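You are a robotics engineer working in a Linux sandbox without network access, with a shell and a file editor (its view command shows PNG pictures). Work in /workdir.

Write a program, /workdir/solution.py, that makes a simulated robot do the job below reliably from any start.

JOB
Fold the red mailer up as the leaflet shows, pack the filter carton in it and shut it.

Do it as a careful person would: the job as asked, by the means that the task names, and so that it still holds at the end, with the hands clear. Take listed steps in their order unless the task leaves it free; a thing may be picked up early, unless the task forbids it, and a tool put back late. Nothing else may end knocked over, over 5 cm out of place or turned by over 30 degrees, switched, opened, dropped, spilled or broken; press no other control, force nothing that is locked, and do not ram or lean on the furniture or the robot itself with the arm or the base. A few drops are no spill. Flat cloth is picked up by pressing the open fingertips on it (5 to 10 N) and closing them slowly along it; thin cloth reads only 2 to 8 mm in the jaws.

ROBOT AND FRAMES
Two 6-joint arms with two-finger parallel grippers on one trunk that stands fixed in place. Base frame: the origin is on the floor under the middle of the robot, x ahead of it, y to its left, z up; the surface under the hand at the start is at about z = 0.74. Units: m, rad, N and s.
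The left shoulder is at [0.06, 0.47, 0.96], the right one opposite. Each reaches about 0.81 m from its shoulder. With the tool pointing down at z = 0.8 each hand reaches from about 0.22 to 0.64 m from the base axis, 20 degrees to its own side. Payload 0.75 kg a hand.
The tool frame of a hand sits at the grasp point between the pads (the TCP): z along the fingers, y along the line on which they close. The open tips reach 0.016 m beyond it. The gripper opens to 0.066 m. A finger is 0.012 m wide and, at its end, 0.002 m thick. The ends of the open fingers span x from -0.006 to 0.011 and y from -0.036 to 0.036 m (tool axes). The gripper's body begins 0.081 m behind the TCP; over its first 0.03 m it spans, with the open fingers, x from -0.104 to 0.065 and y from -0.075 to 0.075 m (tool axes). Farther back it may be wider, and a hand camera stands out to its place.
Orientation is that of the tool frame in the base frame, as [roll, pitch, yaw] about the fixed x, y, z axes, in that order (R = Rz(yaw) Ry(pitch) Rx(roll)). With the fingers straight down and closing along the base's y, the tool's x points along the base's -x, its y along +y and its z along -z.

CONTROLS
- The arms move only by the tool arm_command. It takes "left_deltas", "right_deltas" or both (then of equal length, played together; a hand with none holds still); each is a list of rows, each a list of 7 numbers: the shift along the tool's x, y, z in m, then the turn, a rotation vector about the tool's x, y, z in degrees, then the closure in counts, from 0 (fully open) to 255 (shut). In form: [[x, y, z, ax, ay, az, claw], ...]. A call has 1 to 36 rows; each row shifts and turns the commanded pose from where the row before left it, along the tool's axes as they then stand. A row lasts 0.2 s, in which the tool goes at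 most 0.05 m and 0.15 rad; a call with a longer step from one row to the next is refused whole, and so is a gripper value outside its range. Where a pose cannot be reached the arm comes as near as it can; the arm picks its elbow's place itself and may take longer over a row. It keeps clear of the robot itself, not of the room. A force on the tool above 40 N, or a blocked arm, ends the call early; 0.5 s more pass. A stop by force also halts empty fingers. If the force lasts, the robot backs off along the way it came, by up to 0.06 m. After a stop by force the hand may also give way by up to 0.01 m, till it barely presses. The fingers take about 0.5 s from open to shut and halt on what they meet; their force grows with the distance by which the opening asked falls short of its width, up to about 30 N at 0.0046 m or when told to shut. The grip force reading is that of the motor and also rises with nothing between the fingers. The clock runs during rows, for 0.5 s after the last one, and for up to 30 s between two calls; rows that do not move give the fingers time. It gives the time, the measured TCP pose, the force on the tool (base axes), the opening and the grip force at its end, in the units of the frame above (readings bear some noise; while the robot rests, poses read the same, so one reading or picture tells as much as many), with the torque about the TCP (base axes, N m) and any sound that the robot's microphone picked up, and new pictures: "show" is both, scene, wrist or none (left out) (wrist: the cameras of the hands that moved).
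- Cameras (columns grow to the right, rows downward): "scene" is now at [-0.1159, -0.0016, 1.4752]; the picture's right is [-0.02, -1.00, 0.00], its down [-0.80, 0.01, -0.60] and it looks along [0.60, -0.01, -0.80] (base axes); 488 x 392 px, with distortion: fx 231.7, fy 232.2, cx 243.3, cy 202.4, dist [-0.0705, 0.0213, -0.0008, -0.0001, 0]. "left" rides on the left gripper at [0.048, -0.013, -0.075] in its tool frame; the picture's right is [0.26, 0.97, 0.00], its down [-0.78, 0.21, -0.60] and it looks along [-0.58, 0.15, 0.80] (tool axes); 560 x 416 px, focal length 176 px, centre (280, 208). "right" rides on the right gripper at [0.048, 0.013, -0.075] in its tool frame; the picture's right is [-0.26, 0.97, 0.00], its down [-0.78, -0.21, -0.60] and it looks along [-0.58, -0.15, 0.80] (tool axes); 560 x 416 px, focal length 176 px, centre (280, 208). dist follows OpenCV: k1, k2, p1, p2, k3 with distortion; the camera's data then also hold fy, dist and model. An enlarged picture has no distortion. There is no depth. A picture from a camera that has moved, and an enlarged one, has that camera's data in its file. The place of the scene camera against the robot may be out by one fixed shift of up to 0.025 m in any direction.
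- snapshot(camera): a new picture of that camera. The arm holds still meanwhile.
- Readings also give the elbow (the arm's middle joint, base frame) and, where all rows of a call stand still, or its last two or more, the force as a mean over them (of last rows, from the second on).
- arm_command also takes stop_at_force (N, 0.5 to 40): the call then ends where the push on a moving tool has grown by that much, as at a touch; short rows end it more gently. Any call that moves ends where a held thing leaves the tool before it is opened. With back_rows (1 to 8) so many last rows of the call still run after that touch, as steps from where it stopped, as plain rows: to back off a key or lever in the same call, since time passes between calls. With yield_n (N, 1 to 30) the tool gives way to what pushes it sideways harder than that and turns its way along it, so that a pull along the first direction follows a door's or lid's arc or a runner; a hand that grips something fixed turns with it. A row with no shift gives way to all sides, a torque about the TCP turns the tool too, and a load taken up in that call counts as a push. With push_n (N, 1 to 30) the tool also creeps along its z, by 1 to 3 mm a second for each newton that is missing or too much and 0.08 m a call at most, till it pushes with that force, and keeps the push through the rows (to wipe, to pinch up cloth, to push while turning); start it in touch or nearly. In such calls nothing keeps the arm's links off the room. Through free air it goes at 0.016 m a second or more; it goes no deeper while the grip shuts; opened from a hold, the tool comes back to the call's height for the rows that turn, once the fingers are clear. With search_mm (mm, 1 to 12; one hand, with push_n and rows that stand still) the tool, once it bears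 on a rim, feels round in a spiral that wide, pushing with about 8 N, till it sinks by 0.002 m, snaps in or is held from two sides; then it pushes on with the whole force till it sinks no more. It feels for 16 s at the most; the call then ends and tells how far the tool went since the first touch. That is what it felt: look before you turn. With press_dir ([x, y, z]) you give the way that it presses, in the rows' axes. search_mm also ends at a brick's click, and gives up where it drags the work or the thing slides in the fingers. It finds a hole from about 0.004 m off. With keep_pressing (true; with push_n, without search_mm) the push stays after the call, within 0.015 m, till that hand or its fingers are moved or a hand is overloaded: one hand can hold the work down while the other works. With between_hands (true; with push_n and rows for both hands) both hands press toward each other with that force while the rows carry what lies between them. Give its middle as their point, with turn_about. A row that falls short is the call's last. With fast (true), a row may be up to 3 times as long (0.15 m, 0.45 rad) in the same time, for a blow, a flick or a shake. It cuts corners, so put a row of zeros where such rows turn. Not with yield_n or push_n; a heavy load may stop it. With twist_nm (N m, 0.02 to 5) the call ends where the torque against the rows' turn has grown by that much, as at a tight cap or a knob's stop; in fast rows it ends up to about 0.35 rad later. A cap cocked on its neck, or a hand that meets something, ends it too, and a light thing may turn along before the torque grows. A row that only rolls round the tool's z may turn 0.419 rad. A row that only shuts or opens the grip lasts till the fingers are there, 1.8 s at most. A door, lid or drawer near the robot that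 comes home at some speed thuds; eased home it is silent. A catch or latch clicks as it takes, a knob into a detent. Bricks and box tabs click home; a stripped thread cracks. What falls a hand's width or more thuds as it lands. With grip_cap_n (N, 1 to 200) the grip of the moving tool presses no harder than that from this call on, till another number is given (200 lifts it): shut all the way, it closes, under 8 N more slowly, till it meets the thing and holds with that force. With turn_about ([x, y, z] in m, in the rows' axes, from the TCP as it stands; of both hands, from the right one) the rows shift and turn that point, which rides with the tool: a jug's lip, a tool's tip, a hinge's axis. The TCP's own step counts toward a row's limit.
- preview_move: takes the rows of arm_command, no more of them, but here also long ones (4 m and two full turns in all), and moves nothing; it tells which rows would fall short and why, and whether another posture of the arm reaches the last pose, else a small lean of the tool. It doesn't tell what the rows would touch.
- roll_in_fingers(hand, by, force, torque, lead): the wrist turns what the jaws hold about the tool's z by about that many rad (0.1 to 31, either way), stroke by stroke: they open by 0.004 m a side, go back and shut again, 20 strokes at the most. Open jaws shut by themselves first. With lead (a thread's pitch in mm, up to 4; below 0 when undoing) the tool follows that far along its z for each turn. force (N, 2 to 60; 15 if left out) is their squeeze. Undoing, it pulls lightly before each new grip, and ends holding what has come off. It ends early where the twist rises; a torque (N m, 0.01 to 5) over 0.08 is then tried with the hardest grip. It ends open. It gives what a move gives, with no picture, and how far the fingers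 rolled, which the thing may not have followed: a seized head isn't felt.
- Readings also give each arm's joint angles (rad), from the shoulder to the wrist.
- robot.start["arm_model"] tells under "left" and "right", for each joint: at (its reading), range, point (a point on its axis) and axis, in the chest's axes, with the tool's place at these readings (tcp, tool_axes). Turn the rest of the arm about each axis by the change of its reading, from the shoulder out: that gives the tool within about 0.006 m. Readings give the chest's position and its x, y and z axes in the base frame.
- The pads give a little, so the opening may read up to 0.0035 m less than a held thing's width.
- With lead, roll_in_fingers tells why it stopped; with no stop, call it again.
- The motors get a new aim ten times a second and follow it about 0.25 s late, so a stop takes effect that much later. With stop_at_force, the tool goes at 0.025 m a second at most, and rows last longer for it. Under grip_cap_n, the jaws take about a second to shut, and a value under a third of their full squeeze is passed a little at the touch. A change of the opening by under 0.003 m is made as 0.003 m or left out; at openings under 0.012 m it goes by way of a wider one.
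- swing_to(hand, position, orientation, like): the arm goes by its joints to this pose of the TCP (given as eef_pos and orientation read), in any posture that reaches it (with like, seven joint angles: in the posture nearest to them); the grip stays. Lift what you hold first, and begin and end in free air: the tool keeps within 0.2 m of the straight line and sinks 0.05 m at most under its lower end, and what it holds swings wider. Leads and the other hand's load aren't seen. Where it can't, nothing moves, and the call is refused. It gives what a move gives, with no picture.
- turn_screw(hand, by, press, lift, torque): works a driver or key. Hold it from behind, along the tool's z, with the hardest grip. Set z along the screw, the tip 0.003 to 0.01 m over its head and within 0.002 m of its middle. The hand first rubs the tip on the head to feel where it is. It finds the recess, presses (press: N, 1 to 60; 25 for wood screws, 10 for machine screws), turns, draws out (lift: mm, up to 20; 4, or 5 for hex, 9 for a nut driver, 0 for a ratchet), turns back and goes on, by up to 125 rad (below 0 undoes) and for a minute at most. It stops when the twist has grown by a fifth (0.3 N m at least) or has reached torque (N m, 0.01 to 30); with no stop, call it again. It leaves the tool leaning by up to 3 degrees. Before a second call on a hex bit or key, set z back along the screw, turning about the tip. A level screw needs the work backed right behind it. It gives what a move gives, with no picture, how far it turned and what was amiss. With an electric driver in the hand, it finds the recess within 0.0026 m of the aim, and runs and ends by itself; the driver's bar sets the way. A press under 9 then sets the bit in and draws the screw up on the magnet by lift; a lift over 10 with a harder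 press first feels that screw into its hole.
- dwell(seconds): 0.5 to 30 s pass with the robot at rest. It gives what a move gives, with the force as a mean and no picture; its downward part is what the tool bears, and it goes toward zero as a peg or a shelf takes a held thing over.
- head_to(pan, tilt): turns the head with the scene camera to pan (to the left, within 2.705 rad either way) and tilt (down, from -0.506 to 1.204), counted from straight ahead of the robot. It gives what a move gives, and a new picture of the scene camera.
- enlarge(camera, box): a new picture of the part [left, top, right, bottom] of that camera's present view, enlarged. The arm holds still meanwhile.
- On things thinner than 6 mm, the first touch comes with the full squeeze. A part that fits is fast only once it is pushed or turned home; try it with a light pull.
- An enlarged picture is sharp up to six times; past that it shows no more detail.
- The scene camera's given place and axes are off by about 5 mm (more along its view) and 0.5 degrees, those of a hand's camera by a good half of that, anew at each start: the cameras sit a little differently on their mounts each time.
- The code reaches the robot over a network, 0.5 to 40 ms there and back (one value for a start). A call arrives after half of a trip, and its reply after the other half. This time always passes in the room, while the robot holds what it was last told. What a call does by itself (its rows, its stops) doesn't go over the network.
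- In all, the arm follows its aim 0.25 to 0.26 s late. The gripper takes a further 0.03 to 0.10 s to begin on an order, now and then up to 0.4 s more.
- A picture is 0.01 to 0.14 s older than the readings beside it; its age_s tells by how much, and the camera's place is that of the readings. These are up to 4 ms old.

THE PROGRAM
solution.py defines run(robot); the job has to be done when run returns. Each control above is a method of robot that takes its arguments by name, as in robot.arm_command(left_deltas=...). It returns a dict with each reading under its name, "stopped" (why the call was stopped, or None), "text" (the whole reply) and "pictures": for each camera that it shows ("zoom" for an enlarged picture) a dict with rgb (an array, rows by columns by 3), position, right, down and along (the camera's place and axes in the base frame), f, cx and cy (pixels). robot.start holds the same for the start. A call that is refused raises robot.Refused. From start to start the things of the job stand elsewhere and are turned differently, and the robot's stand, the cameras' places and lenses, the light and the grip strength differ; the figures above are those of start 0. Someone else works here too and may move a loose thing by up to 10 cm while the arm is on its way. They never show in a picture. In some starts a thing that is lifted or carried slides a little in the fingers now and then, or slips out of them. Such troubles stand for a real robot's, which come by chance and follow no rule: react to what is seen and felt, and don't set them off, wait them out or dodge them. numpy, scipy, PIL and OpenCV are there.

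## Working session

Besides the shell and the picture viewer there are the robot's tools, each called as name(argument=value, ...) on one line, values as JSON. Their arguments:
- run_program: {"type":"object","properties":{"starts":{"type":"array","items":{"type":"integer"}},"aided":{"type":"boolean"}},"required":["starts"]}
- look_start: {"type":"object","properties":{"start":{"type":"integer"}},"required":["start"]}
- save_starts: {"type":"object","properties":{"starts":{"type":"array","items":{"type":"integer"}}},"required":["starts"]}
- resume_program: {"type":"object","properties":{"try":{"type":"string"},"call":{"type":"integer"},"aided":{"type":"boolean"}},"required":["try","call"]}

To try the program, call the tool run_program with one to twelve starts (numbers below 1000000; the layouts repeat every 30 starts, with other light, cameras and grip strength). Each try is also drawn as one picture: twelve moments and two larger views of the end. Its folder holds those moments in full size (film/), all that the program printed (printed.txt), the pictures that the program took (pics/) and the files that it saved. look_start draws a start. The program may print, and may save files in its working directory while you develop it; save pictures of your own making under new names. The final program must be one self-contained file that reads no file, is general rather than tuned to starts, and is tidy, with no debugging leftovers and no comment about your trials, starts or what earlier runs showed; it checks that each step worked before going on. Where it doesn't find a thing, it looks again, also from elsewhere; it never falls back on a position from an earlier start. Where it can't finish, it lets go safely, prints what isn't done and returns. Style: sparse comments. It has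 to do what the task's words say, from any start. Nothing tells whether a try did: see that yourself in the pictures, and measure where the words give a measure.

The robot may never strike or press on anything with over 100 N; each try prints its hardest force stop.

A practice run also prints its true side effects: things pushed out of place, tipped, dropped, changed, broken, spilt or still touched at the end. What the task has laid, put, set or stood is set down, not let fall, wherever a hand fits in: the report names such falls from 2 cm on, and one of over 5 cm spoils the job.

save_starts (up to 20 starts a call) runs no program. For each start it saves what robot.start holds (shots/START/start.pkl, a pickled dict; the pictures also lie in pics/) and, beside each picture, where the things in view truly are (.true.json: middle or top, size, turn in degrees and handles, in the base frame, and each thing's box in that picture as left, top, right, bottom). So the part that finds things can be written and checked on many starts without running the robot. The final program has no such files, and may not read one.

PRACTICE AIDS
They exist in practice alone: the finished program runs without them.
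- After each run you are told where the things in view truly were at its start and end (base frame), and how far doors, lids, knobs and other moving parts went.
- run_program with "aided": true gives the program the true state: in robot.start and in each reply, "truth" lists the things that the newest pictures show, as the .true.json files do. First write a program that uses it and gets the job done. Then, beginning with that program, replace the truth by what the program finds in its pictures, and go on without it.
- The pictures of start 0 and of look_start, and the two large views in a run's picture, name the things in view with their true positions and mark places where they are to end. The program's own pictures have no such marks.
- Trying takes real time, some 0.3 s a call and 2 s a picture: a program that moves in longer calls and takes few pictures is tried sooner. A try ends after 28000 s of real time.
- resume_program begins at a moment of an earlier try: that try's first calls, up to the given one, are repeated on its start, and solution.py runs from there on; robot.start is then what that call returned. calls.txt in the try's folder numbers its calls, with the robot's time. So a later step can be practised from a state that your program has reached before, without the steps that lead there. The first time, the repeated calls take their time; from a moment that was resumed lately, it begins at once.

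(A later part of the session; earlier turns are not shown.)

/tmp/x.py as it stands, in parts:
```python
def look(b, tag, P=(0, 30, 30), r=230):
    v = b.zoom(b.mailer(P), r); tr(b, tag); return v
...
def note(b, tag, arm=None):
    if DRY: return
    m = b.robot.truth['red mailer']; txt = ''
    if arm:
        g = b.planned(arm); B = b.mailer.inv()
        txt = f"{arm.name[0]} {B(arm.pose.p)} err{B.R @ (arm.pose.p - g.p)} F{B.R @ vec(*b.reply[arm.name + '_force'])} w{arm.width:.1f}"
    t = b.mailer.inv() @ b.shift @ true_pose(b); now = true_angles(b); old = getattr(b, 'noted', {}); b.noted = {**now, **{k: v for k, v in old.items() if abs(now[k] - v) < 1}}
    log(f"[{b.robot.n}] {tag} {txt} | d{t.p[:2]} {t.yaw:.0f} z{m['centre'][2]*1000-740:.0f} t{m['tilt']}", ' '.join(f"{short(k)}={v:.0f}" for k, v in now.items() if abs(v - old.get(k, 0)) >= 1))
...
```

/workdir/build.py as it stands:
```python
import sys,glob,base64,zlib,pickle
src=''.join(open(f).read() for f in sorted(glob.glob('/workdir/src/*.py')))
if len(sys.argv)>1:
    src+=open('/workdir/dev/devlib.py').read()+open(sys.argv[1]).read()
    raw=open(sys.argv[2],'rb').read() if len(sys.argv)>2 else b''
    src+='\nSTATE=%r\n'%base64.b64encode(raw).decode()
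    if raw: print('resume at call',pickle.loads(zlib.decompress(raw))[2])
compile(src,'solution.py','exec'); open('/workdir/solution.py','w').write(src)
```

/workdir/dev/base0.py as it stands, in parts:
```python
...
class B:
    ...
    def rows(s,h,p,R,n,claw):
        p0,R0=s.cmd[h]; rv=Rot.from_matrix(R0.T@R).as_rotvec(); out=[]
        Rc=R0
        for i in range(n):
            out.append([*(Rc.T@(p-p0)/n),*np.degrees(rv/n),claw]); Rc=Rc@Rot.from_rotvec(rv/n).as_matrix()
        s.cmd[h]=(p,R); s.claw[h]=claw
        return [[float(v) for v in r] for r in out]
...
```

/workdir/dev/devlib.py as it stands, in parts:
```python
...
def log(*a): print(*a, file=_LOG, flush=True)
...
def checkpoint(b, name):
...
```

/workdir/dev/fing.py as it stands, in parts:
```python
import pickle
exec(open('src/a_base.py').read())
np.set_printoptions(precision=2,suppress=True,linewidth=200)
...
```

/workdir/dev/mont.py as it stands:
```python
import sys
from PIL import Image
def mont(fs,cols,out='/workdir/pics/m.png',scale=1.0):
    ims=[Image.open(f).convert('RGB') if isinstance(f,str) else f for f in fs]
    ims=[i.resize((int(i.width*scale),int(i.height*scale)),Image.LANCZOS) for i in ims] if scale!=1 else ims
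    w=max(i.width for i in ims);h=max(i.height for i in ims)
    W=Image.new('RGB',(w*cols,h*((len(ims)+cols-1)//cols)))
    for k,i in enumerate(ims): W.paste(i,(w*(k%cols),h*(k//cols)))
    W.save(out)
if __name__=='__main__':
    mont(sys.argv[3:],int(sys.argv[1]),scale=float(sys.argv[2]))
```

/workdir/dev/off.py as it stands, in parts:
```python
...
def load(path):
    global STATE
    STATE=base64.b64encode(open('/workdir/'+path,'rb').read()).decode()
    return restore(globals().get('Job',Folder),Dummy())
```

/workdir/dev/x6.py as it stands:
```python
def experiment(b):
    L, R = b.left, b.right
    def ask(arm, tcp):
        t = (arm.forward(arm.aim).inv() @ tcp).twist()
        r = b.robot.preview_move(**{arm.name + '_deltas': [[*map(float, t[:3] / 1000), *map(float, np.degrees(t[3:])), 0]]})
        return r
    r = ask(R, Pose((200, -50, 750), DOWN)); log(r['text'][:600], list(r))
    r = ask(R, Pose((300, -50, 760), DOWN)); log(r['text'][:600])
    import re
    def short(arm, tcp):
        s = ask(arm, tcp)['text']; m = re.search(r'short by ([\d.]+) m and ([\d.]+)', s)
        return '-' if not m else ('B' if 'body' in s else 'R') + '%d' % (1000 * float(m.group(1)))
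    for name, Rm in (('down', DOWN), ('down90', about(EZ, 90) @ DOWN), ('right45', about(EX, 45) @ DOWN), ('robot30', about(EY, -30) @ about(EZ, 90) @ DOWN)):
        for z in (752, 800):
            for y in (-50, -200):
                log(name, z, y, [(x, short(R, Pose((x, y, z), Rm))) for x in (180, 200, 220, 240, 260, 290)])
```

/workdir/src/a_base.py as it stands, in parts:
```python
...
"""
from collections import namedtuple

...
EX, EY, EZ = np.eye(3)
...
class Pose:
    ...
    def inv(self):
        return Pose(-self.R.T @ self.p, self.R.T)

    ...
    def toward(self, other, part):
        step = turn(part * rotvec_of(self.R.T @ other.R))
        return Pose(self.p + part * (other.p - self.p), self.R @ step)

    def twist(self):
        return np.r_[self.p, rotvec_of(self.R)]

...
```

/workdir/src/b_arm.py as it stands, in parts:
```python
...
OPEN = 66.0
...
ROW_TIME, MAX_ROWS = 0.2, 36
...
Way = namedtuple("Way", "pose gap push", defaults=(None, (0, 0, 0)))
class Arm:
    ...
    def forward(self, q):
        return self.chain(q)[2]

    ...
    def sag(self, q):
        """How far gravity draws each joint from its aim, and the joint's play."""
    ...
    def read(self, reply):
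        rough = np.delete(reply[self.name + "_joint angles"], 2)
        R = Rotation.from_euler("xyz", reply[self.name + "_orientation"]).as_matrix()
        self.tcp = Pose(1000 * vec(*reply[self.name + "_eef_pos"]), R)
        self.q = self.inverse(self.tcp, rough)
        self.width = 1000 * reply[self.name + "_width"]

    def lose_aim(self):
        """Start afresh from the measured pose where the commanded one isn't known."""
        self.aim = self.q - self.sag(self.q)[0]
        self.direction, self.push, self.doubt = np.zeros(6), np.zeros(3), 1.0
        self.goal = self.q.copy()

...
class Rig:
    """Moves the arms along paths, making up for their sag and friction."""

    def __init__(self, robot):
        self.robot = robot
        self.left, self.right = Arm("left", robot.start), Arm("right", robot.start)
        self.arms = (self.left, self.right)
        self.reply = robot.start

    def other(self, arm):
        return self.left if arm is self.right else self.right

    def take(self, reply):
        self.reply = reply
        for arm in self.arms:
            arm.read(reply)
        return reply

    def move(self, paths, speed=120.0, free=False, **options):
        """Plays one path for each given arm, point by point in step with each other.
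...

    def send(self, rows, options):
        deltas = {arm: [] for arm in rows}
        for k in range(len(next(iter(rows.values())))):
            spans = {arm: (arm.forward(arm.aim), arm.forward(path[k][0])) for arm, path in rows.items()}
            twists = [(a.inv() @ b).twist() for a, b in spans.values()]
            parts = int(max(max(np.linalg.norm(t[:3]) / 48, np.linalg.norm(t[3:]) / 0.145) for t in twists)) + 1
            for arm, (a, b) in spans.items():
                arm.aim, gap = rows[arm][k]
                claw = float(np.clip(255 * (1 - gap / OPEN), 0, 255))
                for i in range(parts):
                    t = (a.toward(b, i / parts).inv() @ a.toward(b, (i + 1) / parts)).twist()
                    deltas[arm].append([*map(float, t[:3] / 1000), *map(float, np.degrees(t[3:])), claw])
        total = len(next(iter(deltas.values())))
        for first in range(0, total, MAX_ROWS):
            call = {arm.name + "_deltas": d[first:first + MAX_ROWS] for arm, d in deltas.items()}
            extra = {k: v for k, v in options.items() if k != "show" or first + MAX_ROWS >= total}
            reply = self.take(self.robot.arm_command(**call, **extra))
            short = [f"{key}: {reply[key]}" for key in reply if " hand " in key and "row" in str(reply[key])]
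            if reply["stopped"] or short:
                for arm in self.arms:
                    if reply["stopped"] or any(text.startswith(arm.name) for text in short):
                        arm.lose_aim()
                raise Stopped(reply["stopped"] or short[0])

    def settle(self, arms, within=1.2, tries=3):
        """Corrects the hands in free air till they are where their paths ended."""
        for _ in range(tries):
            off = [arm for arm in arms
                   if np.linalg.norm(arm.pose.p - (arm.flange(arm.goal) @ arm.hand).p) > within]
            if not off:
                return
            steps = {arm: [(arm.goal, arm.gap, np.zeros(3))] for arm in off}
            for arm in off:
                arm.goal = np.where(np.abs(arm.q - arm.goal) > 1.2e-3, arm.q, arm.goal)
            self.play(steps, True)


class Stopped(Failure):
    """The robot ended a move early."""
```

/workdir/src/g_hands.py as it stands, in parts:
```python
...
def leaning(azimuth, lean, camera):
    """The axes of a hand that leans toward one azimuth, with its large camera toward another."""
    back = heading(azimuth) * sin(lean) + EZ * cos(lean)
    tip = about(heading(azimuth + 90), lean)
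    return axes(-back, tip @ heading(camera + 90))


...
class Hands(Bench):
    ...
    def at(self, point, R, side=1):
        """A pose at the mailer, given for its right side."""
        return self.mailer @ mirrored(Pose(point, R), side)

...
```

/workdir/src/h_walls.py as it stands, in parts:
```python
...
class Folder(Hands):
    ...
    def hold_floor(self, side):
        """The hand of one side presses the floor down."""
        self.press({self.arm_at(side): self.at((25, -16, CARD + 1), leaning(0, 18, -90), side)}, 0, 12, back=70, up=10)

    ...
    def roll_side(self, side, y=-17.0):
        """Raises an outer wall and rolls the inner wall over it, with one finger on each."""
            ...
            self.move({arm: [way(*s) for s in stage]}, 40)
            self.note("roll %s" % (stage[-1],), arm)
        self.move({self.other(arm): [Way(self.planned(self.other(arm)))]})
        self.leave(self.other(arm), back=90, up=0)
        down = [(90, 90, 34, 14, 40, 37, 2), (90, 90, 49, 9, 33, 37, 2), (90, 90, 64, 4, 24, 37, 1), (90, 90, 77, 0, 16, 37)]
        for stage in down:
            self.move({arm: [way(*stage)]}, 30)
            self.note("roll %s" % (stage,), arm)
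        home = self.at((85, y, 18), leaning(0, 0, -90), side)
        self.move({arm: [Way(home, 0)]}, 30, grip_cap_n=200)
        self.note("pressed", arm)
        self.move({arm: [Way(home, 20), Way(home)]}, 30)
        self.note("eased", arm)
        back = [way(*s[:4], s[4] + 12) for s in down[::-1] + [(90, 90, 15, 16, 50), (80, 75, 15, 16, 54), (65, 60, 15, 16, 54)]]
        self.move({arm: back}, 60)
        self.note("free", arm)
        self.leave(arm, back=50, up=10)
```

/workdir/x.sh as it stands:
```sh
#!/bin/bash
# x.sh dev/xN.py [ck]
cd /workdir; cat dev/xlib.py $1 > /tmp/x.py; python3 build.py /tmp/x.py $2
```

```bash
cd /workdir && ls shots/19 shots/19/pics runs/031_start19 runs/031_start19/* | head -80; python3 - <<'E'
import json,glob
f=sorted(glob.glob('shots/19/pics/*scene*.true.json'))[0]
d=json.load(open(f))
print(type(d))
for t in (d if isinstance(d,list) else d.get('things',d)):
    if 'mailer' in t['name'] or 'carton' in t['name']: print(t)
E
```

```text
runs/031_start19/calls.txt
runs/031_start19/ck_C.pkl
runs/031_start19/ck_back.pkl
runs/031_start19/ck_ears.pkl
runs/031_start19/ck_front.pkl
runs/031_start19/ck_pried.pkl
runs/031_start19/ck_side.pkl
runs/031_start19/film.png
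runs/031_start19/log.txt
runs/031_start19/printed.txt
runs/031_start19/solution.py

runs/031_start19:
calls.txt
ck_C.pkl
ck_back.pkl
ck_ears.pkl
ck_front.pkl
ck_pried.pkl
ck_side.pkl
film
film.png
log.txt
pics
printed.txt
solution.py

runs/031_start19/film:
00_126s.png
01_142s.png
02_169s.png
03_201s.png
04_227s.png
05_256s.png
06_301s.png
07_337s.png
08_388s.png
09_436s.png
10_518s.png
11_574s.png

runs/031_start19/pics:
098_zoom.json
098_zoom.png
105_zoom.json
105_zoom.png
119_zoom.json
119_zoom.png
134_zoom.json
134_zoom.png
145_zoom.json
145_zoom.png
152_zoom.json
152_zoom.png
173_zoom.json
173_zoom.png
179_zoom.json
179_zoom.png
201_zoom.json
201_zoom.png
259_zoom.json
259_zoom.png
286_zoom.json
286_zoom.png

shots/19:
pics
start.pkl

shots/19/pics:
000_left.json
000_left.png
000_left.true.json
000_right.json
000_right.png
000_right.true.json
000_scene.json
000_scene.png
000_scene.true.json
<class 'dict'>
{'name': 'red mailer', 'centre': [0.371, -0.014, 0.741], 'size': [0.176, 0.103, 0.003], 'yaw': -3.0, 'tilt': 0, 'foot_top_z': [0.74, 0.743], 'box': [156, 154, 198, 202]}
{'name': 'filter carton', 'centre': [0.377, -0.326, 0.754], 'size': [0.05, 0.1, 0.028], 'yaw': 134.0, 'tilt': 0, 'foot_top_z': [0.74, 0.768], 'box': [236, 132, 265, 152]}
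{'name': 'red mailer inside', 'top': [0.372, -0.01, 0.743], 'size': [0.132, 0.076], 'yaw': -3.0}
{'name': 'red mailer back wall', 'centre': [0.375, 0.065, 0.741], 'moves': 'turns', 'axis': [1.0, -0.05, 0.0], 'pivot': [0.374, 0.038, 0.741], 'now': -0.0, 'shut_open': [90.0, 0.0], 'box': [143, 164, 169, 207]}
{'name': 'red mailer lid', 'centre': [0.379, 0.141, 0.741], 'moves': 'turns', 'axis': [1.0, -0.05, 0.0], 'pivot': [0.377, 0.091, 0.741], 'now': -0.0, 'shut_open': [90.0, 0.0], 'box': [118, 171, 154, 216]}
{'name': 'red mailer left back ear', 'centre': [0.268, 0.068, 0.741], 'handles': [[0.251, 0.065, 0.741]], 'moves': 'turns', 'axis': [0.05, 1.0, 0.0], 'pivot': [0.291, 0.069, 0.741], 'now': 0.0, 'shut_open': [90.0, 0.0], 'box': [155, 202, 172, 216]}
{'name': 'red mailer left lid wing', 'centre': [0.283, 0.146, 0.741], 'handles': [[0.267, 0.158, 0.741]], 'moves': 'turns', 'axis': [0.05, 1.0, 0.0], 'pivot': [0.302, 0.143, 0.741], 'now': 0.0, 'shut_open': [90.0, 0.0], 'box': [128, 206, 154, 225]}
{'name': 'red mailer left outer wall', 'centre': [0.257, -0.008, 0.741], 'moves': 'turns', 'axis': [0.05, 1.0, 0.0], 'pivot': [0.283, -0.009, 0.741], 'now': -0.0, 'shut_open': [90.0, 0.0], 'box': [169, 191, 203, 216]}
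{'name': 'red mailer right back ear', 'centre': [0.482, 0.058, 0.741], 'handles': [[0.499, 0.053, 0.741]], 'moves': 'turns', 'axis': [-0.05, -1.0, 0.0], 'pivot': [0.46, 0.061, 0.741], 'now': 0.0, 'shut_open': [90.0, 0.0], 'box': [143, 155, 156, 168]}
{'name': 'red mailer right lid wing', 'centre': [0.475, 0.137, 0.741], 'handles': [[0.493, 0.146, 0.741]], 'moves': 'turns', 'axis': [-0.05, -1.0, 0.0], 'pivot': [0.456, 0.135, 0.741], 'now': 0.0, 'shut_open': [90.0, 0.0], 'box': [119, 166, 143, 180]}
{'name': 'red mailer tuck flap', 'centre': [0.383, 0.213, 0.741], 'handles': [[0.384, 0.228, 0.741]], 'moves': 'turns', 'axis': [1.0, -0.05, 0.0], 'pivot': [0.382, 0.19, 0.741], 'now': -0.0, 'shut_open': [90.0, 0.0], 'box': [106, 182, 125, 219]}
{'name': 'red mailer left wall top', 'centre': [0.227, -0.006, 0.741], 'moves': 'turns', 'axis': [0.05, 1.0, 0.0], 'pivot': [0.23, -0.006, 0.741], 'now': -0.0, 'shut_open': [90.0, 0.0], 'box': [175, 203, 202, 216]}
{'name': 'red mailer right outer wall', 'centre': [0.486, -0.019, 0.741], 'moves': 'turns', 'axis': [-0.05, -1.0, 0.0], 'pivot': [0.46, -0.018, 0.741], 'now': -0.0, 'shut_open': [90.0, 0.0], 'box': [153, 144, 182, 163]}
{'name': 'red mailer front wall', 'centre': [0.368, -0.091, 0.741], 'moves': 'turns', 'axis': [-1.0, 0.05, 0.0], 'pivot': [0.369, -0.065, 0.741], 'now': 0.0, 'shut_open': [90.0, 0.0], 'box': [183, 151, 211, 190]}
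{'name': 'red mailer left inner wall', 'centre': [0.198, -0.005, 0.741], 'handles': [[0.18, -0.004, 0.741]], 'moves': 'turns', 'axis': [0.05, 1.0, 0.0], 'pivot': [0.224, -0.006, 0.741], 'now': -0.0, 'shut_open': [90.0, 0.0]}
{'name': 'red mailer left front ear', 'centre': [0.26, -0.085, 0.741], 'handles': [[0.244, -0.08, 0.741]], 'moves': 'turns', 'axis': [0.05, 1.0, 0.0], 'pivot': [0.283, -0.088, 0.741], 'now': -0.0, 'shut_open': [90.0, 0.0], 'box': [199, 185, 213, 201]}
```

```bash
cd /workdir && ls pics start0 start0/pics; python3 dev/mont.py 2 1 runs/031_start19/pics/259_zoom.png runs/031_start19/pics/286_zoom.png
```

```text
pics:
m.png
rect.png

start0:
pics

start0/pics:
000_left.json
000_left.png
000_right.json
000_right.png
000_scene.json
000_scene.png
```

View /workdir/pics/m.png

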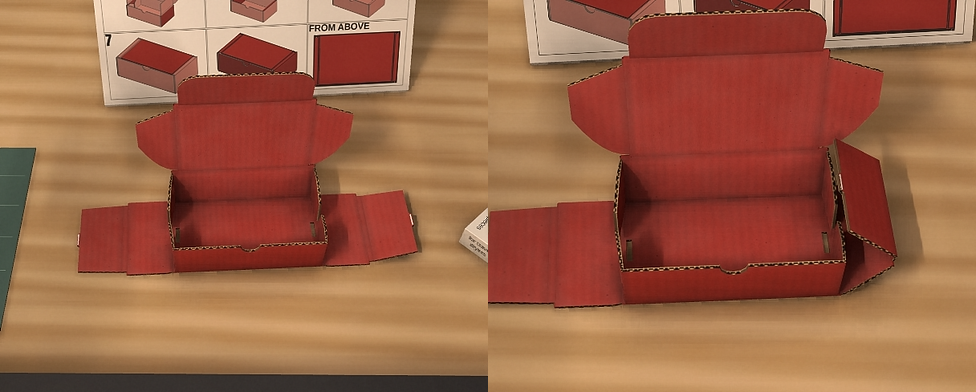

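```bash
cd /workdir && python3 - <<'E'
s=open('src/h_walls.py').read()
a=s.index('        home = self.at((85, y, 18)')
s=s[:a]+'''        return way, down
'''
open('src/h_walls.py','w').write(s)
E
cat > dev/x3.py <<'E'
def experiment(b):
    L, R = b.left, b.right
    b.hold_floor(-1); way, down = b.roll_side(1)
    checkpoint(b, 'rolled')
    y=-17
    def home(z, x=85): return b.at((x, y, z), leaning(0, 0, -90), 1)
    b.move({R: [Way(home(22), 0)]}, 30, grip_cap_n=14); b.note('pinched', R)
    for z, f in ((21, 10), (19, 18), (17, 24), (14, 28), (11, 28)):
        b.move({R: [Way(home(z), 0, -EZ * f)]}, 20); b.note('down %d' % f, R)
    look(b, 'pressed', r=120)
    b.move({R: [Way(home(14), 0, -EZ * 10)]}, 20)
    b.move({R: [Way(home(14), 16), Way(home(14))]}, 30); b.note('eased', R)
    b.move({R: [Way(home(14), 26), Way(home(14))]}, 30); b.note('eased', R)
E
./x.sh dev/x3.py runs/031_start19/ck_ears.pkl
```

```text
resume at call 213
```

resume_program(try="031_start19", call=213, aided=true)

```text
start 19: the program ran to its end; ended at 555 s after 17 calls; force stops 0; side effects: parcel right inner is still touched; picture: runs/032_start19/film.png
truly, at the start (base frame, m): red mailer middle [0.371, -0.014, 0.741], turned -3.0 degrees; filter carton middle [0.377, -0.326, 0.754], turned 134.0 degrees; red mailer inside top [0.372, -0.01, 0.743], turned -3.0 degrees; red mailer back wall middle [0.375, 0.065, 0.741], turned to -0.0 degrees (shut 90.0, open 0.0); red mailer lid middle [0.379, 0.141, 0.741], turned to -0.0 degrees (shut 90.0, open 0.0); red mailer left back ear middle [0.268, 0.068, 0.741], turned to 0.0 degrees (shut 90.0, open 0.0); red mailer left lid wing middle [0.283, 0.146, 0.741], turned to 0.0 degrees (shut 90.0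, open 0.0); red mailer left outer wall middle [0.257, -0.008, 0.741], turned to -0.0 degrees (shut 90.0, open 0.0); red mailer right back ear middle [0.482, 0.058, 0.741], turned to 0.0 degrees (shut 90.0, open 0.0); red mailer right lid wing middle [0.475, 0.137, 0.741], turned to 0.0 degrees (shut 90.0, open 0.0); red mailer tuck flap middle [0.383, 0.213, 0.741], turned to -0.0 degrees (shut 90.0, open 0.0); red mailer left wall top middle [0.227, -0.006, 0.741], turned to -0.0 degrees (shut 90.0, open 0.0); red mailer right outer wall middle [0.486, -0.019, 0.741], turned to -0.0 degrees (shut 90.0, open 0.0); red mailer front wall middle [0.368, -0.091, 0.741], turned to 0.0 degrees (shut 90.0, open 0.0); red mailer left inner wall middle [0.198, -0.005, 0.741], turned to -0.0 degrees (shut 90.0, open 0.0); red mailer left front ear middle [0.26, -0.085, 0.741], turned to -0.0 degrees (shut 90.0, open 0.0)
truly, at the end (base frame, m): red mailer middle [0.407, -0.015, 0.741], turned -86.0 degrees; filter carton middle [0.377, -0.326, 0.754], turned 134.0 degrees; red mailer inside top [0.411, -0.015, 0.743], turned -86.0 degrees; red mailer right front ear middle [0.381, -0.102, 0.769], turned to 89.4 degrees (shut 90.0, open 0.0); red mailer right inner wall middle [0.411, -0.087, 0.781], turned to 134.8 degrees (shut 90.0, open 0.0); red mailer right outer wall middle [0.412, -0.103, 0.768], turned to 89.4 degrees (shut 90.0, open 0.0); red mailer right wall top middle [0.412, -0.103, 0.798], turned to 9.2 degrees (shut 90.0, open 0.0); red mailer right back ear middle [0.444, -0.098, 0.769], turned to 89.4 degrees (shut 90.0, open 0.0); red mailer left front ear middle [0.37, 0.07, 0.769], turned to 84.0 degrees (shut 90.0, open 0.0); red mailer front wall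 middle [0.353, -0.018, 0.768], turned to 84.7 degrees (shut 90.0, open 0.0); red mailer left lid wing middle [0.461, 0.085, 0.845], turned to 4.4 degrees (shut 90.0, open 0.0); red mailer left back ear middle [0.434, 0.075, 0.769], turned to 82.9 degrees (shut 90.0, open 0.0); red mailer lid middle [0.469, -0.011, 0.844], turned to 1.2 degrees (shut 90.0, open 0.0); red mailer right lid wing middle [0.474, -0.107, 0.845], turned to 0.4 degrees (shut 90.0, open 0.0); red mailer back wall middle [0.461, -0.012, 0.768], turned to 83.7 degrees (shut 90.0, open 0.0); red mailer left outer wall middle [0.4, 0.1, 0.742], turned to 0.1 degrees (shut 90.0, open 0.0)
truly, parts that move: red mailer back wall turns from 90 (shut) to 0 (open) degrees: -0 at the start, -0.1 to 142.4 on the way, 83.7 at the end; red mailer lid turns from 90 (shut) to 0 (open) degrees: -0 at the start, -0.1 to 4.9 on the way, 1.2 at the end; red mailer left back ear turns from 90 (shut) to 0 (open) degrees: 0 at the start, -13.2 to 139.7 on the way, 82.9 at the end; red mailer left lid wing turns from 90 (shut) to 0 (open) degrees: 0 at the start, 0 to 17.4 on the way, 4.4 at the end; red mailer left outer wall turns from 90 (shut) to 0 (open) degrees: -0 at the start, -0.2 to 0.7 on the way, 0.1 at the end; red mailer right back ear turns from 90 (shut) to 0 (open) degrees: 0 at the start, -13.2 to 146.4 on the way, 89.4 at the end; red mailer right lid wing turns from 90 (shut) to 0 (open) degrees: 0 at the start, 0 to 0.5 on the way, 0.4 at the end; red mailer tuck flap turns from 90 (shut) to 0 (open) degrees: -0 at the start, -0 to 37.4 on the way, 14.6 at the end
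EXC
```

```bash
cd /workdir && cat $(ls -d runs/* | tail -1)/log.txt | tail -16 | cut -c1-230
```

```text
    b.hold_floor(-1); way, down = b.roll_side(1)
                                  ~~~~~~~~~~~^^^
  File "solution.py", line 995, in roll_side
    self.move({arm: [way(*stage)]}, 30)
    ~~~~~~~~~^^^^^^^^^^^^^^^^^^^^^^^^^^
  File "solution.py", line 286, in move
    return self.play(steps, free, lead=speed < 100, **options)
           ~~~~~~~~~^^^^^^^^^^^^^^^^^^^^^^^^^^^^^^^^^^^^^^^^^^
  File "solution.py", line 320, in play
    self.send(rows, options)
    ~~~~~~~~~^^^^^^^^^^^^^^^
  File "solution.py", line 350, in send
    raise Stopped(reply["stopped"] or short[0])
<run_path>.Stopped: stopped in row 2 (right hand): the held thing left the tool; the commanded pose is now the measured one

done: calls 230 real 46
```

```bash
cd /workdir && cat runs/032_start19/log.txt | head -14 | cut -c1-230; tail -5 runs/032_start19/calls.txt | cut -c1-400; grep -h -o "stopped in row[^;]*;[^\"]\{0,80\}" runs/*/log.txt | sort | uniq -c | head
```

```text
[219] under r [203.6 -15.8   3.3] err[0.6 1.2 0.3] F[ 2.8 -4.1  3.3] w0.0 | d[0. 0.] -0 z1 t0 front=85
[220] roll (24, 24, 9, 27, 0) r [174.5 -15.9  58.5] err[ 2.3  1.1 -1.3] F[ 1.5 -0.4 -2.7] w0.0 | d[0. 0.] -0 z1 t0 Router=17 Rtop=12 Rinner=31
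[221] roll (48, 28, 10, 24, 0) r [135.6 -16.3  86.5] err[ 3.5  0.7 -0.8] F[ 3.2 -2.9  0.1] w0.0 | d[0. 0.] -0 z1 t0 Router=38 Rtop=14 Rinner=39
[222] roll (72, 32, 12, 19, 35, 39) r [105.6 -16.2  89.6] err[0.9 0.8 0.9] F[ 4.5 -4.   0.9] w34.7 | d[0. 0.] -0 z1 t0 Router=65 Rinner=47
[223] roll (90, 46, 15, 18, 58, 37, 1) r [ 78.2 -16.8  71.9] err[-1.6  0.2  1.8] F[ 3.4 -4.2  2.7] w58.0 | d[0. 0.] -0 z1 t0 Rfear=89 Rbear=89 Router=86 Rinner=57
[224] roll (90, 60, 17, 18, 60, 37, 2) r [ 74.8 -16.7  59.4] err[-0.7  0.3  0.3] F[ 2.8 -2.8  2.9] w61.0 | d[0. 0.] -0 z1 t0 Router=87 Rinner=72
[225] roll (90, 75, 18, 18, 56, 37, 2) r [ 72.5 -16.3  46.8] err[ 1.1  0.7 -1. ] F[ 4.8 -3.2  2.6] w56.0 | d[0. 0.] -0 z1 t0 Rinner=89
[226] roll (90, 90, 19, 18, 48, 37, 2) r [ 69.3 -16.7  36.3] err[ 0.7  0.3 -0.8] F[ 3.7 -3.4  3.3] w48.2 | d[0. 0.] -0 z1 t0 Router=89 Rinner=102
[229] roll (90, 90, 34, 14, 40, 37, 2) r [ 70.3 -16.4  30. ] err[ 1.3  0.6 -0.8] F[ 4.  -3.9  3.3] w40.0 | d[-6.   0.3] -0 z1 t0 back=83 Router=86 Rtop=11 Rinner=122
   STOPPED 230 stopped in row 2 (right hand): the held thing left the tool; the commanded pose is now the measured one
Traceback (most recent call last):
  File "solution.py", line 1067, in run
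    try: experiment(b)
         ~~~~~~~~~~^^^
226 550.0 s arm_command
227 550.9 s arm_command
228 552.6 s arm_command
229 553.5 s arm_command
230 555.0 s arm_command
      2 stopped in row 1 (left hand): the force on the tool passed its limit at 45 N (the readings are from after the stop); the commanded pose is now the measured one
      2 stopped in row 1 (right hand): the force on the tool passed its limit at 40 N (the readings are from after the stop); the commanded pose is now the measured one
      2 stopped in row 1 (right hand): the force on the tool passed its limit at 44 N (the readings are from after the stop); the commanded pose is now the measured one
      2 stopped in row 2 (right hand): the held thing left the tool; the commanded pose is now the measured one
      2 stopped in row 3 (right hand): the held thing left the tool; the commanded pose is now the measured one
```

```bash
cd /workdir && python3 - <<'E'
s=open('src/b_arm.py').read()
a=s.index('    def send(self, rows, options):'); e=s.index('    def settle(')
s=s[:a]+'''    def send(self, rows, options):
        deltas, source = {arm: [] for arm in rows}, []
        for k in range(len(next(iter(rows.values())))):
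            spans = {arm: (arm.forward(arm.aim), arm.forward(path[k][0])) for arm, path in rows.items()}
            twists = [(a.inv() @ b).twist() for a, b in spans.values()]
            parts = int(max(max(np.linalg.norm(t[:3]) / 48, np.linalg.norm(t[3:]) / 0.145) for t in twists)) + 1
            source += [k] * parts
            for arm, (a, b) in spans.items():
                arm.aim, gap = rows[arm][k]
                claw = float(np.clip(255 * (1 - gap / OPEN), 0, 255))
                for i in range(parts):
                    t = (a.toward(b, i / parts).inv() @ a.toward(b, (i + 1) / parts)).twist()
                    deltas[arm].append([*map(float, t[:3] / 1000), *map(float, np.degrees(t[3:])), claw])
        for first in range(0, len(source), MAX_ROWS):
            call = {arm.name + "_deltas": d[first:first + MAX_ROWS] for arm, d in deltas.items()}
            extra = {k: v for k, v in options.items() if k != "show" or first + MAX_ROWS >= len(source)}
            reply = self.take(self.robot.arm_command(**call, **extra))
            short = [f"{key}: {reply[key]}" for key in reply if " hand " in key and "row" in str(reply[key])]
            # A flap that slides out between the fingers ends the call too, and that does no harm.
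            slid = re.search(r"row (\\d+).*left the tool", reply["stopped"] or "")
            if slid and not self.carrying:
                for arm in rows:
                    arm.aim, arm.doubt = arm.q - arm.sag(arm.q)[0], 1.0
                k = source[min(first + int(slid.group(1)), len(source)) - 1]
                return self.send({arm: path[k:] for arm, path in rows.items()}, options)
            if reply["stopped"] or short:
                for arm in self.arms:
                    if reply["stopped"] or any(text.startswith(arm.name) for text in short):
                        arm.lose_aim()
                raise Stopped(reply["stopped"] or short[0])

'''+s[e:]
s=s.replace('''    """Moves the arms along paths, making up for their sag and friction."""
''','''    """Moves the arms along paths, making up for their sag and friction."""

    carrying = False
''')
open('src/b_arm.py','w').write(s)
s=open('src/a_base.py').read()
s=s.replace('from collections import namedtuple','import re\nfrom collections import namedtuple')
open('src/a_base.py','w').write(s)
E
./x.sh dev/x3.py runs/031_start19/ck_ears.pkl
```

```text
resume at call 213
```

resume_program(try="031_start19", call=213, aided=true)

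```text
start 19: the program ran to its end; ended at 566 s after 29 calls; force stops 0; side effects: parcel right side is still touched; parcel right inner is still touched; picture: runs/033_start19/film.png
truly, at the start (base frame, m): red mailer middle [0.371, -0.014, 0.741], turned -3.0 degrees; filter carton middle [0.377, -0.326, 0.754], turned 134.0 degrees; red mailer inside top [0.372, -0.01, 0.743], turned -3.0 degrees; red mailer back wall middle [0.375, 0.065, 0.741], turned to -0.0 degrees (shut 90.0, open 0.0); red mailer lid middle [0.379, 0.141, 0.741], turned to -0.0 degrees (shut 90.0, open 0.0); red mailer left back ear middle [0.268, 0.068, 0.741], turned to 0.0 degrees (shut 90.0, open 0.0); red mailer left lid wing middle [0.283, 0.146, 0.741], turned to 0.0 degrees (shut 90.0, open 0.0); red mailer left outer wall middle [0.257, -0.008, 0.741], turned to -0.0 degrees (shut 90.0, open 0.0); red mailer right back ear middle [0.482, 0.058, 0.741], turned to 0.0 degrees (shut 90.0, open 0.0); red mailer right lid wing middle [0.475, 0.137, 0.741], turned to 0.0 degrees (shut 90.0, open 0.0); red mailer tuck flap middle [0.383, 0.213, 0.741], turned to -0.0 degrees (shut 90.0, open 0.0); red mailer left wall top middle [0.227, -0.006, 0.741], turned to -0.0 degrees (shut 90.0, open 0.0); red mailer right outer wall middle [0.486, -0.019, 0.741], turned to -0.0 degrees (shut 90.0, open 0.0); red mailer front wall middle [0.368, -0.091, 0.741], turned to 0.0 degrees (shut 90.0, open 0.0); red mailer left inner wall middle [0.198, -0.005, 0.741], turned to -0.0 degrees (shut 90.0, open 0.0); red mailer left front ear middle [0.26, -0.085, 0.741], turned to -0.0 degrees (shut 90.0, open 0.0)
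truly, at the end (base frame, m): red mailer middle [0.405, -0.031, 0.742], turned -86.0 degrees; filter carton middle [0.377, -0.326, 0.754], turned 134.0 degrees; red mailer inside top [0.409, -0.031, 0.743], turned -86.0 degrees; red mailer right inner wall middle [0.41, -0.106, 0.776], turned to 113.2 degrees (shut 90.0, open 0.0); red mailer right outer wall middle [0.411, -0.12, 0.768], turned to 88.7 degrees (shut 90.0, open 0.0); red mailer right wall top middle [0.411, -0.118, 0.797], turned to 45.8 degrees (shut 90.0, open 0.0); red mailer right back ear middle [0.442, -0.114, 0.769], turned to 89.3 degrees (shut 90.0, open 0.0); red mailer left front ear middle [0.368, 0.054, 0.768], turned to 83.8 degrees (shut 90.0, open 0.0); red mailer left lid wing middle [0.457, 0.069, 0.845], turned to 4.4 degrees (shut 90.0, open 0.0); red mailer front wall middle [0.351, -0.035, 0.768], turned to 85.0 degrees (shut 90.0, open 0.0); red mailer left back ear middle [0.431, 0.058, 0.769], turned to 82.7 degrees (shut 90.0, open 0.0); red mailer lid middle [0.465, -0.027, 0.844], turned to 0.9 degrees (shut 90.0, open 0.0); red mailer back wall middle [0.459, -0.028, 0.768], turned to 84.6 degrees (shut 90.0, open 0.0); red mailer left outer wall middle [0.397, 0.083, 0.742], turned to 0.1 degrees (shut 90.0, open 0.0); red mailer left wall top middle [0.395, 0.113, 0.742], turned to -0.1 degrees (shut 90.0, open 0.0); red mailer tuck flap middle [0.465, -0.027, 0.916], turned to 14.6 degrees (shut 90.0, open 0.0)
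truly, parts that move: red mailer back wall turns from 90 (shut) to 0 (open) degrees: -0 at the start, -0 to 84.8 on the way, 84.6 at the end; red mailer lid turns from 90 (shut) to 0 (open) degrees: -0 at the start, -0 to 1.5 on the way, 0.9 at the end; red mailer left back ear turns from 90 (shut) to 0 (open) degrees: 0 at the start, 0 to 83.1 on the way, 82.7 at the end; red mailer left lid wing turns from 90 (shut) to 0 (open) degrees: 0 at the start, 0 to 4.4 on the way, 4.4 at the end; red mailer left outer wall turns from 90 (shut) to 0 (open) degrees: -0 at the start, -0 to 0.2 on the way, 0.1 at the end; red mailer right back ear turns from 90 (shut) to 0 (open) degrees: 0 at the start, 0 to 90 on the way, 89.3 at the end; red mailer right lid wing turns from 90 (shut) to 0 (open) degrees: 0 at the start, 0 to 0.4 on the way, 0.4 at the end; red mailer tuck flap turns from 90 (shut) to 0 (open) degrees: -0 at the start, -0 to 14.6 on the way, 14.6 at the end
```

```bash
cd /workdir && cat $(ls -d runs/* | tail -1)/log.txt | tail -18 | cut -c1-230
```

```text
[224] roll (90, 60, 17, 18, 60, 37, 2) r [ 74.7 -16.5  59.9] err[-0.8  0.5  0.8] F[ 2.9 -3.6  2.8] w61.0 | d[0. 0.] -0 z1 t0 Router=88 Rinner=69
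[225] roll (90, 75, 18, 18, 56, 37, 2) r [ 71.2 -15.6  48.8] err[-0.2  1.4  0.9] F[ 2.6 -2.   2.8] w56.3 | d[0. 0.] -0 z1 t0 Rinner=85
[226] roll (90, 90, 19, 18, 48, 37, 2) r [ 69.8 -16.1  37.3] err[1.1 0.9 0.2] F[ 4.8 -3.3  2.4] w48.2 | d[0. 0.] -0 z1 t0 Router=89 Rinner=101
[229] roll (90, 90, 34, 14, 40, 37, 2) r [ 70.  -16.   31.6] err[0.9 1.  0.9] F[ 3.7 -3.8  3.5] w40.3 | d[-6.   0.3] -0 z1 t0 Router=85 Rinner=118
[230] roll (90, 90, 49, 9, 33, 37, 2) r [ 72.5 -15.3  26.5] err[0.7 1.7 1.1] F[ 3.2 -5.2  1. ] w31.4 | d[-5.   0.3] 1 z1 t0 Router=89 Rtop=11 Rinner=133
[231] roll (90, 90, 64, 4, 24, 37, 1) r [ 75.5 -14.4  22.8] err[0.2 2.6 1.5] F[ 4.  -2.7  2.7] w24.4 | d[-3.   0.2] 1 z1 t0 Router=90 Rtop=21
[232] roll (90, 90, 77, 0, 16, 37) r [ 77.3 -14.9  22.2] err[-1.7  2.1  3.4] F[ 3.6 -4.4  3.2] w17.6 | d[-4.   0.2] 1 z2 t1 Rfear=90 Rbear=90 Rtop=33 Rinner=131
== checkpoint rolled at call 232, t=557.3
[233] pinched r [ 85.5 -15.4  22. ] err[0.5 1.6 0. ] F[-5.5  4.8 -1.2] w15.7 | d[ 3.  -0.2] 1 z2 t0 Rtop=37 Rinner=129
[234] down 10 r [ 87.  -15.5  21.1] err[2.  1.5 0.1] F[-2.3  3.9 11.9] w13.4 | d[ 4.  -0.2] -0 z1 t0 Rtop=43 Rinner=127
[235] down 18 r [ 90.3 -16.6  14.9] err[ 5.3  0.4 -4.1] F[-0.9  2.  13. ] w8.7 | d[ 4.9 -1.3] 1 z1 t0 Rtop=58 Rinner=122
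[236] down 24 r [ 90.4 -16.5  14.6] err[ 5.4  0.5 -2.4] F[-0.   3.4 19.5] w8.4 | d[ 4.9 -1.3] 1 z1 t0 Rtop=60 Rinner=120
[237] down 28 r [ 90.5 -16.4  13.2] err[ 5.5  0.6 -0.8] F[-0.5  2.1 22.5] w8.7 | d[ 4.9 -1.3] -0 z1 t0 
[238] down 28 r [ 90.6 -16.7  11.1] err[5.6 0.3 0.1] F[ 2.4 -0.2 22. ] w9.0 | d[ 4.9 -1.3] -0 z2 t0 Rtop=61 Rinner=119
[239] pressed | box [406. -24. 742.] -87.0 0  front=85 back=85 lid=1 tuck=15? Lfear=84 Lbear=83 Lwing=4 Rfear=90 Rbear=90 Router=90 Rtop=61 Rinner=119
[241] eased r [ 90.9 -18.8  10.2] err[ 5.9 -1.8 -3.8] F[ 1.3  0.9 -3.2] w15.7 | d[ 8.9 -2.5] -0 z2 t0 Rtop=52
[242] eased r [ 90.2 -18.8  10.9] err[ 5.2 -1.8 -3.1] F[-1.3  1.1 -2.8] w26.0 | d[11.9 -2.6] 1 z2 t0 Router=89 Rtop=46 Rinner=113
done: calls 242 real 69
```

```bash
cd /workdir && cat > dev/x3.py <<'E'
def experiment(b):
    L, R = b.left, b.right
    y=-17
    def home(z, x=84): return b.at((x, y, z), leaning(0, 0, -90), 1)
    b.move({R: [Way(home(28), 20)]}, 30)
    b.move({R: [Way(home(28), 0), Way(home(28), 0)]}, 30, grip_cap_n=21); b.note('pinched', R)
    for z, f in ((27, 12), (25, 22), (23, 28), (21, 32), (18, 34), (14, 34)):
        b.move({R: [Way(home(z), 0, -EZ * f)]}, 20); b.note('down %d' % f, R)
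    log(b.reply['right_gripper_force'])
    b.robot.snapshot(camera='right')
    b.move({R: [Way(home(14), 0, -EZ * 10)]}, 20)
    b.move({R: [Way(home(14), 16), Way(home(14))]}, 30); b.note('eased', R)
    b.move({R: [Way(home(14), 26), Way(home(14))]}, 30); b.note('eased', R)
E
./x.sh dev/x3.py runs/033_start19/ck_rolled.pkl
```

```text
resume at call 232
```

resume_program(try="033_start19", call=232, aided=true)

```text
start 19: the program ran to its end; ended at 568 s after 12 calls; force stops 0; side effects: parcel right side is still touched; parcel right inner is still touched; picture: runs/034_start19/film.png
truly, at the start (base frame, m): red mailer middle [0.371, -0.014, 0.741], turned -3.0 degrees; filter carton middle [0.377, -0.326, 0.754], turned 134.0 degrees; red mailer inside top [0.372, -0.01, 0.743], turned -3.0 degrees; red mailer back wall middle [0.375, 0.065, 0.741], turned to -0.0 degrees (shut 90.0, open 0.0); red mailer lid middle [0.379, 0.141, 0.741], turned to -0.0 degrees (shut 90.0, open 0.0); red mailer left back ear middle [0.268, 0.068, 0.741], turned to 0.0 degrees (shut 90.0, open 0.0); red mailer left lid wing middle [0.283, 0.146, 0.741], turned to 0.0 degrees (shut 90.0, open 0.0); red mailer left outer wall middle [0.257, -0.008, 0.741], turned to -0.0 degrees (shut 90.0, open 0.0); red mailer right back ear middle [0.482, 0.058, 0.741], turned to 0.0 degrees (shut 90.0, open 0.0); red mailer right lid wing middle [0.475, 0.137, 0.741], turned to 0.0 degrees (shut 90.0, open 0.0); red mailer tuck flap middle [0.383, 0.213, 0.741], turned to -0.0 degrees (shut 90.0, open 0.0); red mailer left wall top middle [0.227, -0.006, 0.741], turned to -0.0 degrees (shut 90.0, open 0.0); red mailer right outer wall middle [0.486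, -0.019, 0.741], turned to -0.0 degrees (shut 90.0, open 0.0); red mailer front wall middle [0.368, -0.091, 0.741], turned to 0.0 degrees (shut 90.0, open 0.0); red mailer left inner wall middle [0.198, -0.005, 0.741], turned to -0.0 degrees (shut 90.0, open 0.0); red mailer left front ear middle [0.26, -0.085, 0.741], turned to -0.0 degrees (shut 90.0, open 0.0)
truly, at the end (base frame, m): red mailer middle [0.405, -0.03, 0.742], turned -87.0 degrees; filter carton middle [0.377, -0.326, 0.754], turned 134.0 degrees; red mailer inside top [0.409, -0.029, 0.743], turned -87.0 degrees; red mailer right outer wall middle [0.41, -0.118, 0.768], turned to 89.1 degrees (shut 90.0, open 0.0); red mailer right inner wall middle [0.41, -0.105, 0.776], turned to 117.1 degrees (shut 90.0, open 0.0); red mailer right wall top middle [0.41, -0.116, 0.797], turned to 43.3 degrees (shut 90.0, open 0.0); red mailer right back ear middle [0.442, -0.113, 0.769], turned to 89.3 degrees (shut 90.0, open 0.0); red mailer left front ear middle [0.369, 0.056, 0.769], turned to 83.8 degrees (shut 90.0, open 0.0); red mailer left lid wing middle [0.46, 0.069, 0.845], turned to 4.4 degrees (shut 90.0, open 0.0); red mailer front wall middle [0.352, -0.033, 0.768], turned to 85.0 degrees (shut 90.0, open 0.0); red mailer left back ear middle [0.433, 0.06, 0.769], turned to 82.7 degrees (shut 90.0, open 0.0); red mailer lid middle [0.467, -0.026, 0.844], turned to 0.8 degrees (shut 90.0, open 0.0); red mailer back wall middle [0.459, -0.027, 0.768], turned to 84.5 degrees (shut 90.0, open 0.0); red mailer left outer wall middle [0.399, 0.085, 0.742], turned to 0.1 degrees (shut 90.0, open 0.0); red mailer tuck flap middle [0.467, -0.026, 0.916], turned to 14.6 degrees (shut 90.0, open 0.0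); red mailer left wall top middle [0.397, 0.115, 0.742], turned to -0.1 degrees (shut 90.0, open 0.0)
truly, parts that move: red mailer back wall turns from 90 (shut) to 0 (open) degrees: -0 at the start, -0 to 84.9 on the way, 84.5 at the end; red mailer lid turns from 90 (shut) to 0 (open) degrees: -0 at the start, -0 to 1.5 on the way, 0.8 at the end; red mailer left back ear turns from 90 (shut) to 0 (open) degrees: 0 at the start, 0 to 83.1 on the way, 82.7 at the end; red mailer left lid wing turns from 90 (shut) to 0 (open) degrees: 0 at the start, 0 to 4.4 on the way, 4.4 at the end; red mailer left outer wall turns from 90 (shut) to 0 (open) degrees: -0 at the start, -0 to 0.2 on the way, 0.1 at the end; red mailer right back ear turns from 90 (shut) to 0 (open) degrees: 0 at the start, 0 to 90 on the way, 89.3 at the end; red mailer right lid wing turns from 90 (shut) to 0 (open) degrees: 0 at the start, 0 to 0.4 on the way, 0.4 at the end; red mailer tuck flap turns from 90 (shut) to 0 (open) degrees: -0 at the start, -0 to 14.6 on the way, 14.6 at the end
```

```bash
cd /workdir && cat $(ls -d runs/* | tail -1)/log.txt | tail -18 | cut -c1-230
```

```text
[234] pinched r [ 86.3 -16.   26.6] err[ 2.3  1.  -1.4] F[-3.   3.2  1.2] w15.7 | d[ 4.9 -1.3] 1 z6 t0 Rtop=36
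[235] down 12 r [ 89.2 -17.8  21.3] err[ 5.2 -0.8 -5.7] F[ 2.3 -1.5 10.1] w12.3 | d[ 5.9 -2.3] 1 z1 t0 Rtop=45 Rinner=127
[236] down 22 r [ 90.6 -17.5  19.8] err[ 6.6 -0.5 -5.2] F[ 1.3  2.5 17. ] w9.5 | d[ 4.9 -2.3] -0 z1 t0 Rtop=54 Rinner=124
[237] down 28 r [ 91.1 -17.6  19.4] err[ 7.1 -0.6 -3.6] F[ 3.5 -0.1 22. ] w8.4 | d[ 4.9 -2.3] -0 z1 t0 Rtop=58 Rinner=121
[238] down 32 r [ 91.  -17.5  18.2] err[ 7.  -0.5 -2.8] F[ 4.3 -1.  29.1] w8.4 | d[ 4.9 -2.3] -0 z1 t0 Rtop=60 Rinner=120
[239] down 34 r [ 91.  -17.4  18.2] err[ 7.  -0.4  0.2] F[ 4.5 -1.4 30.4] w8.4 | d[ 4.9 -2.3] -0 z1 t0 
[240] down 34 r [ 90.8 -16.9  17.1] err[6.8 0.1 3.1] F[ 5.6 -2.9 33.1] w8.7 | d[ 4.9 -2.3] -0 z1 t0 Rtop=61
19.9
[243] eased r [ 89.5 -19.    7.7] err[ 5.5 -2.  -6.3] F[ 4.  -3.8 -0.1] w13.4 | d[ 5.9 -2.3] -0 z2 t0 Rtop=51 Rinner=123
[244] eased r [ 88.9 -19.    7.6] err[ 4.9 -2.  -6.4] F[ 2.9 -2.8  0.4] w24.6 | d[10.9 -2.6] -0 z2 t0 Rtop=43 Rinner=117
done: calls 244 real 23
```

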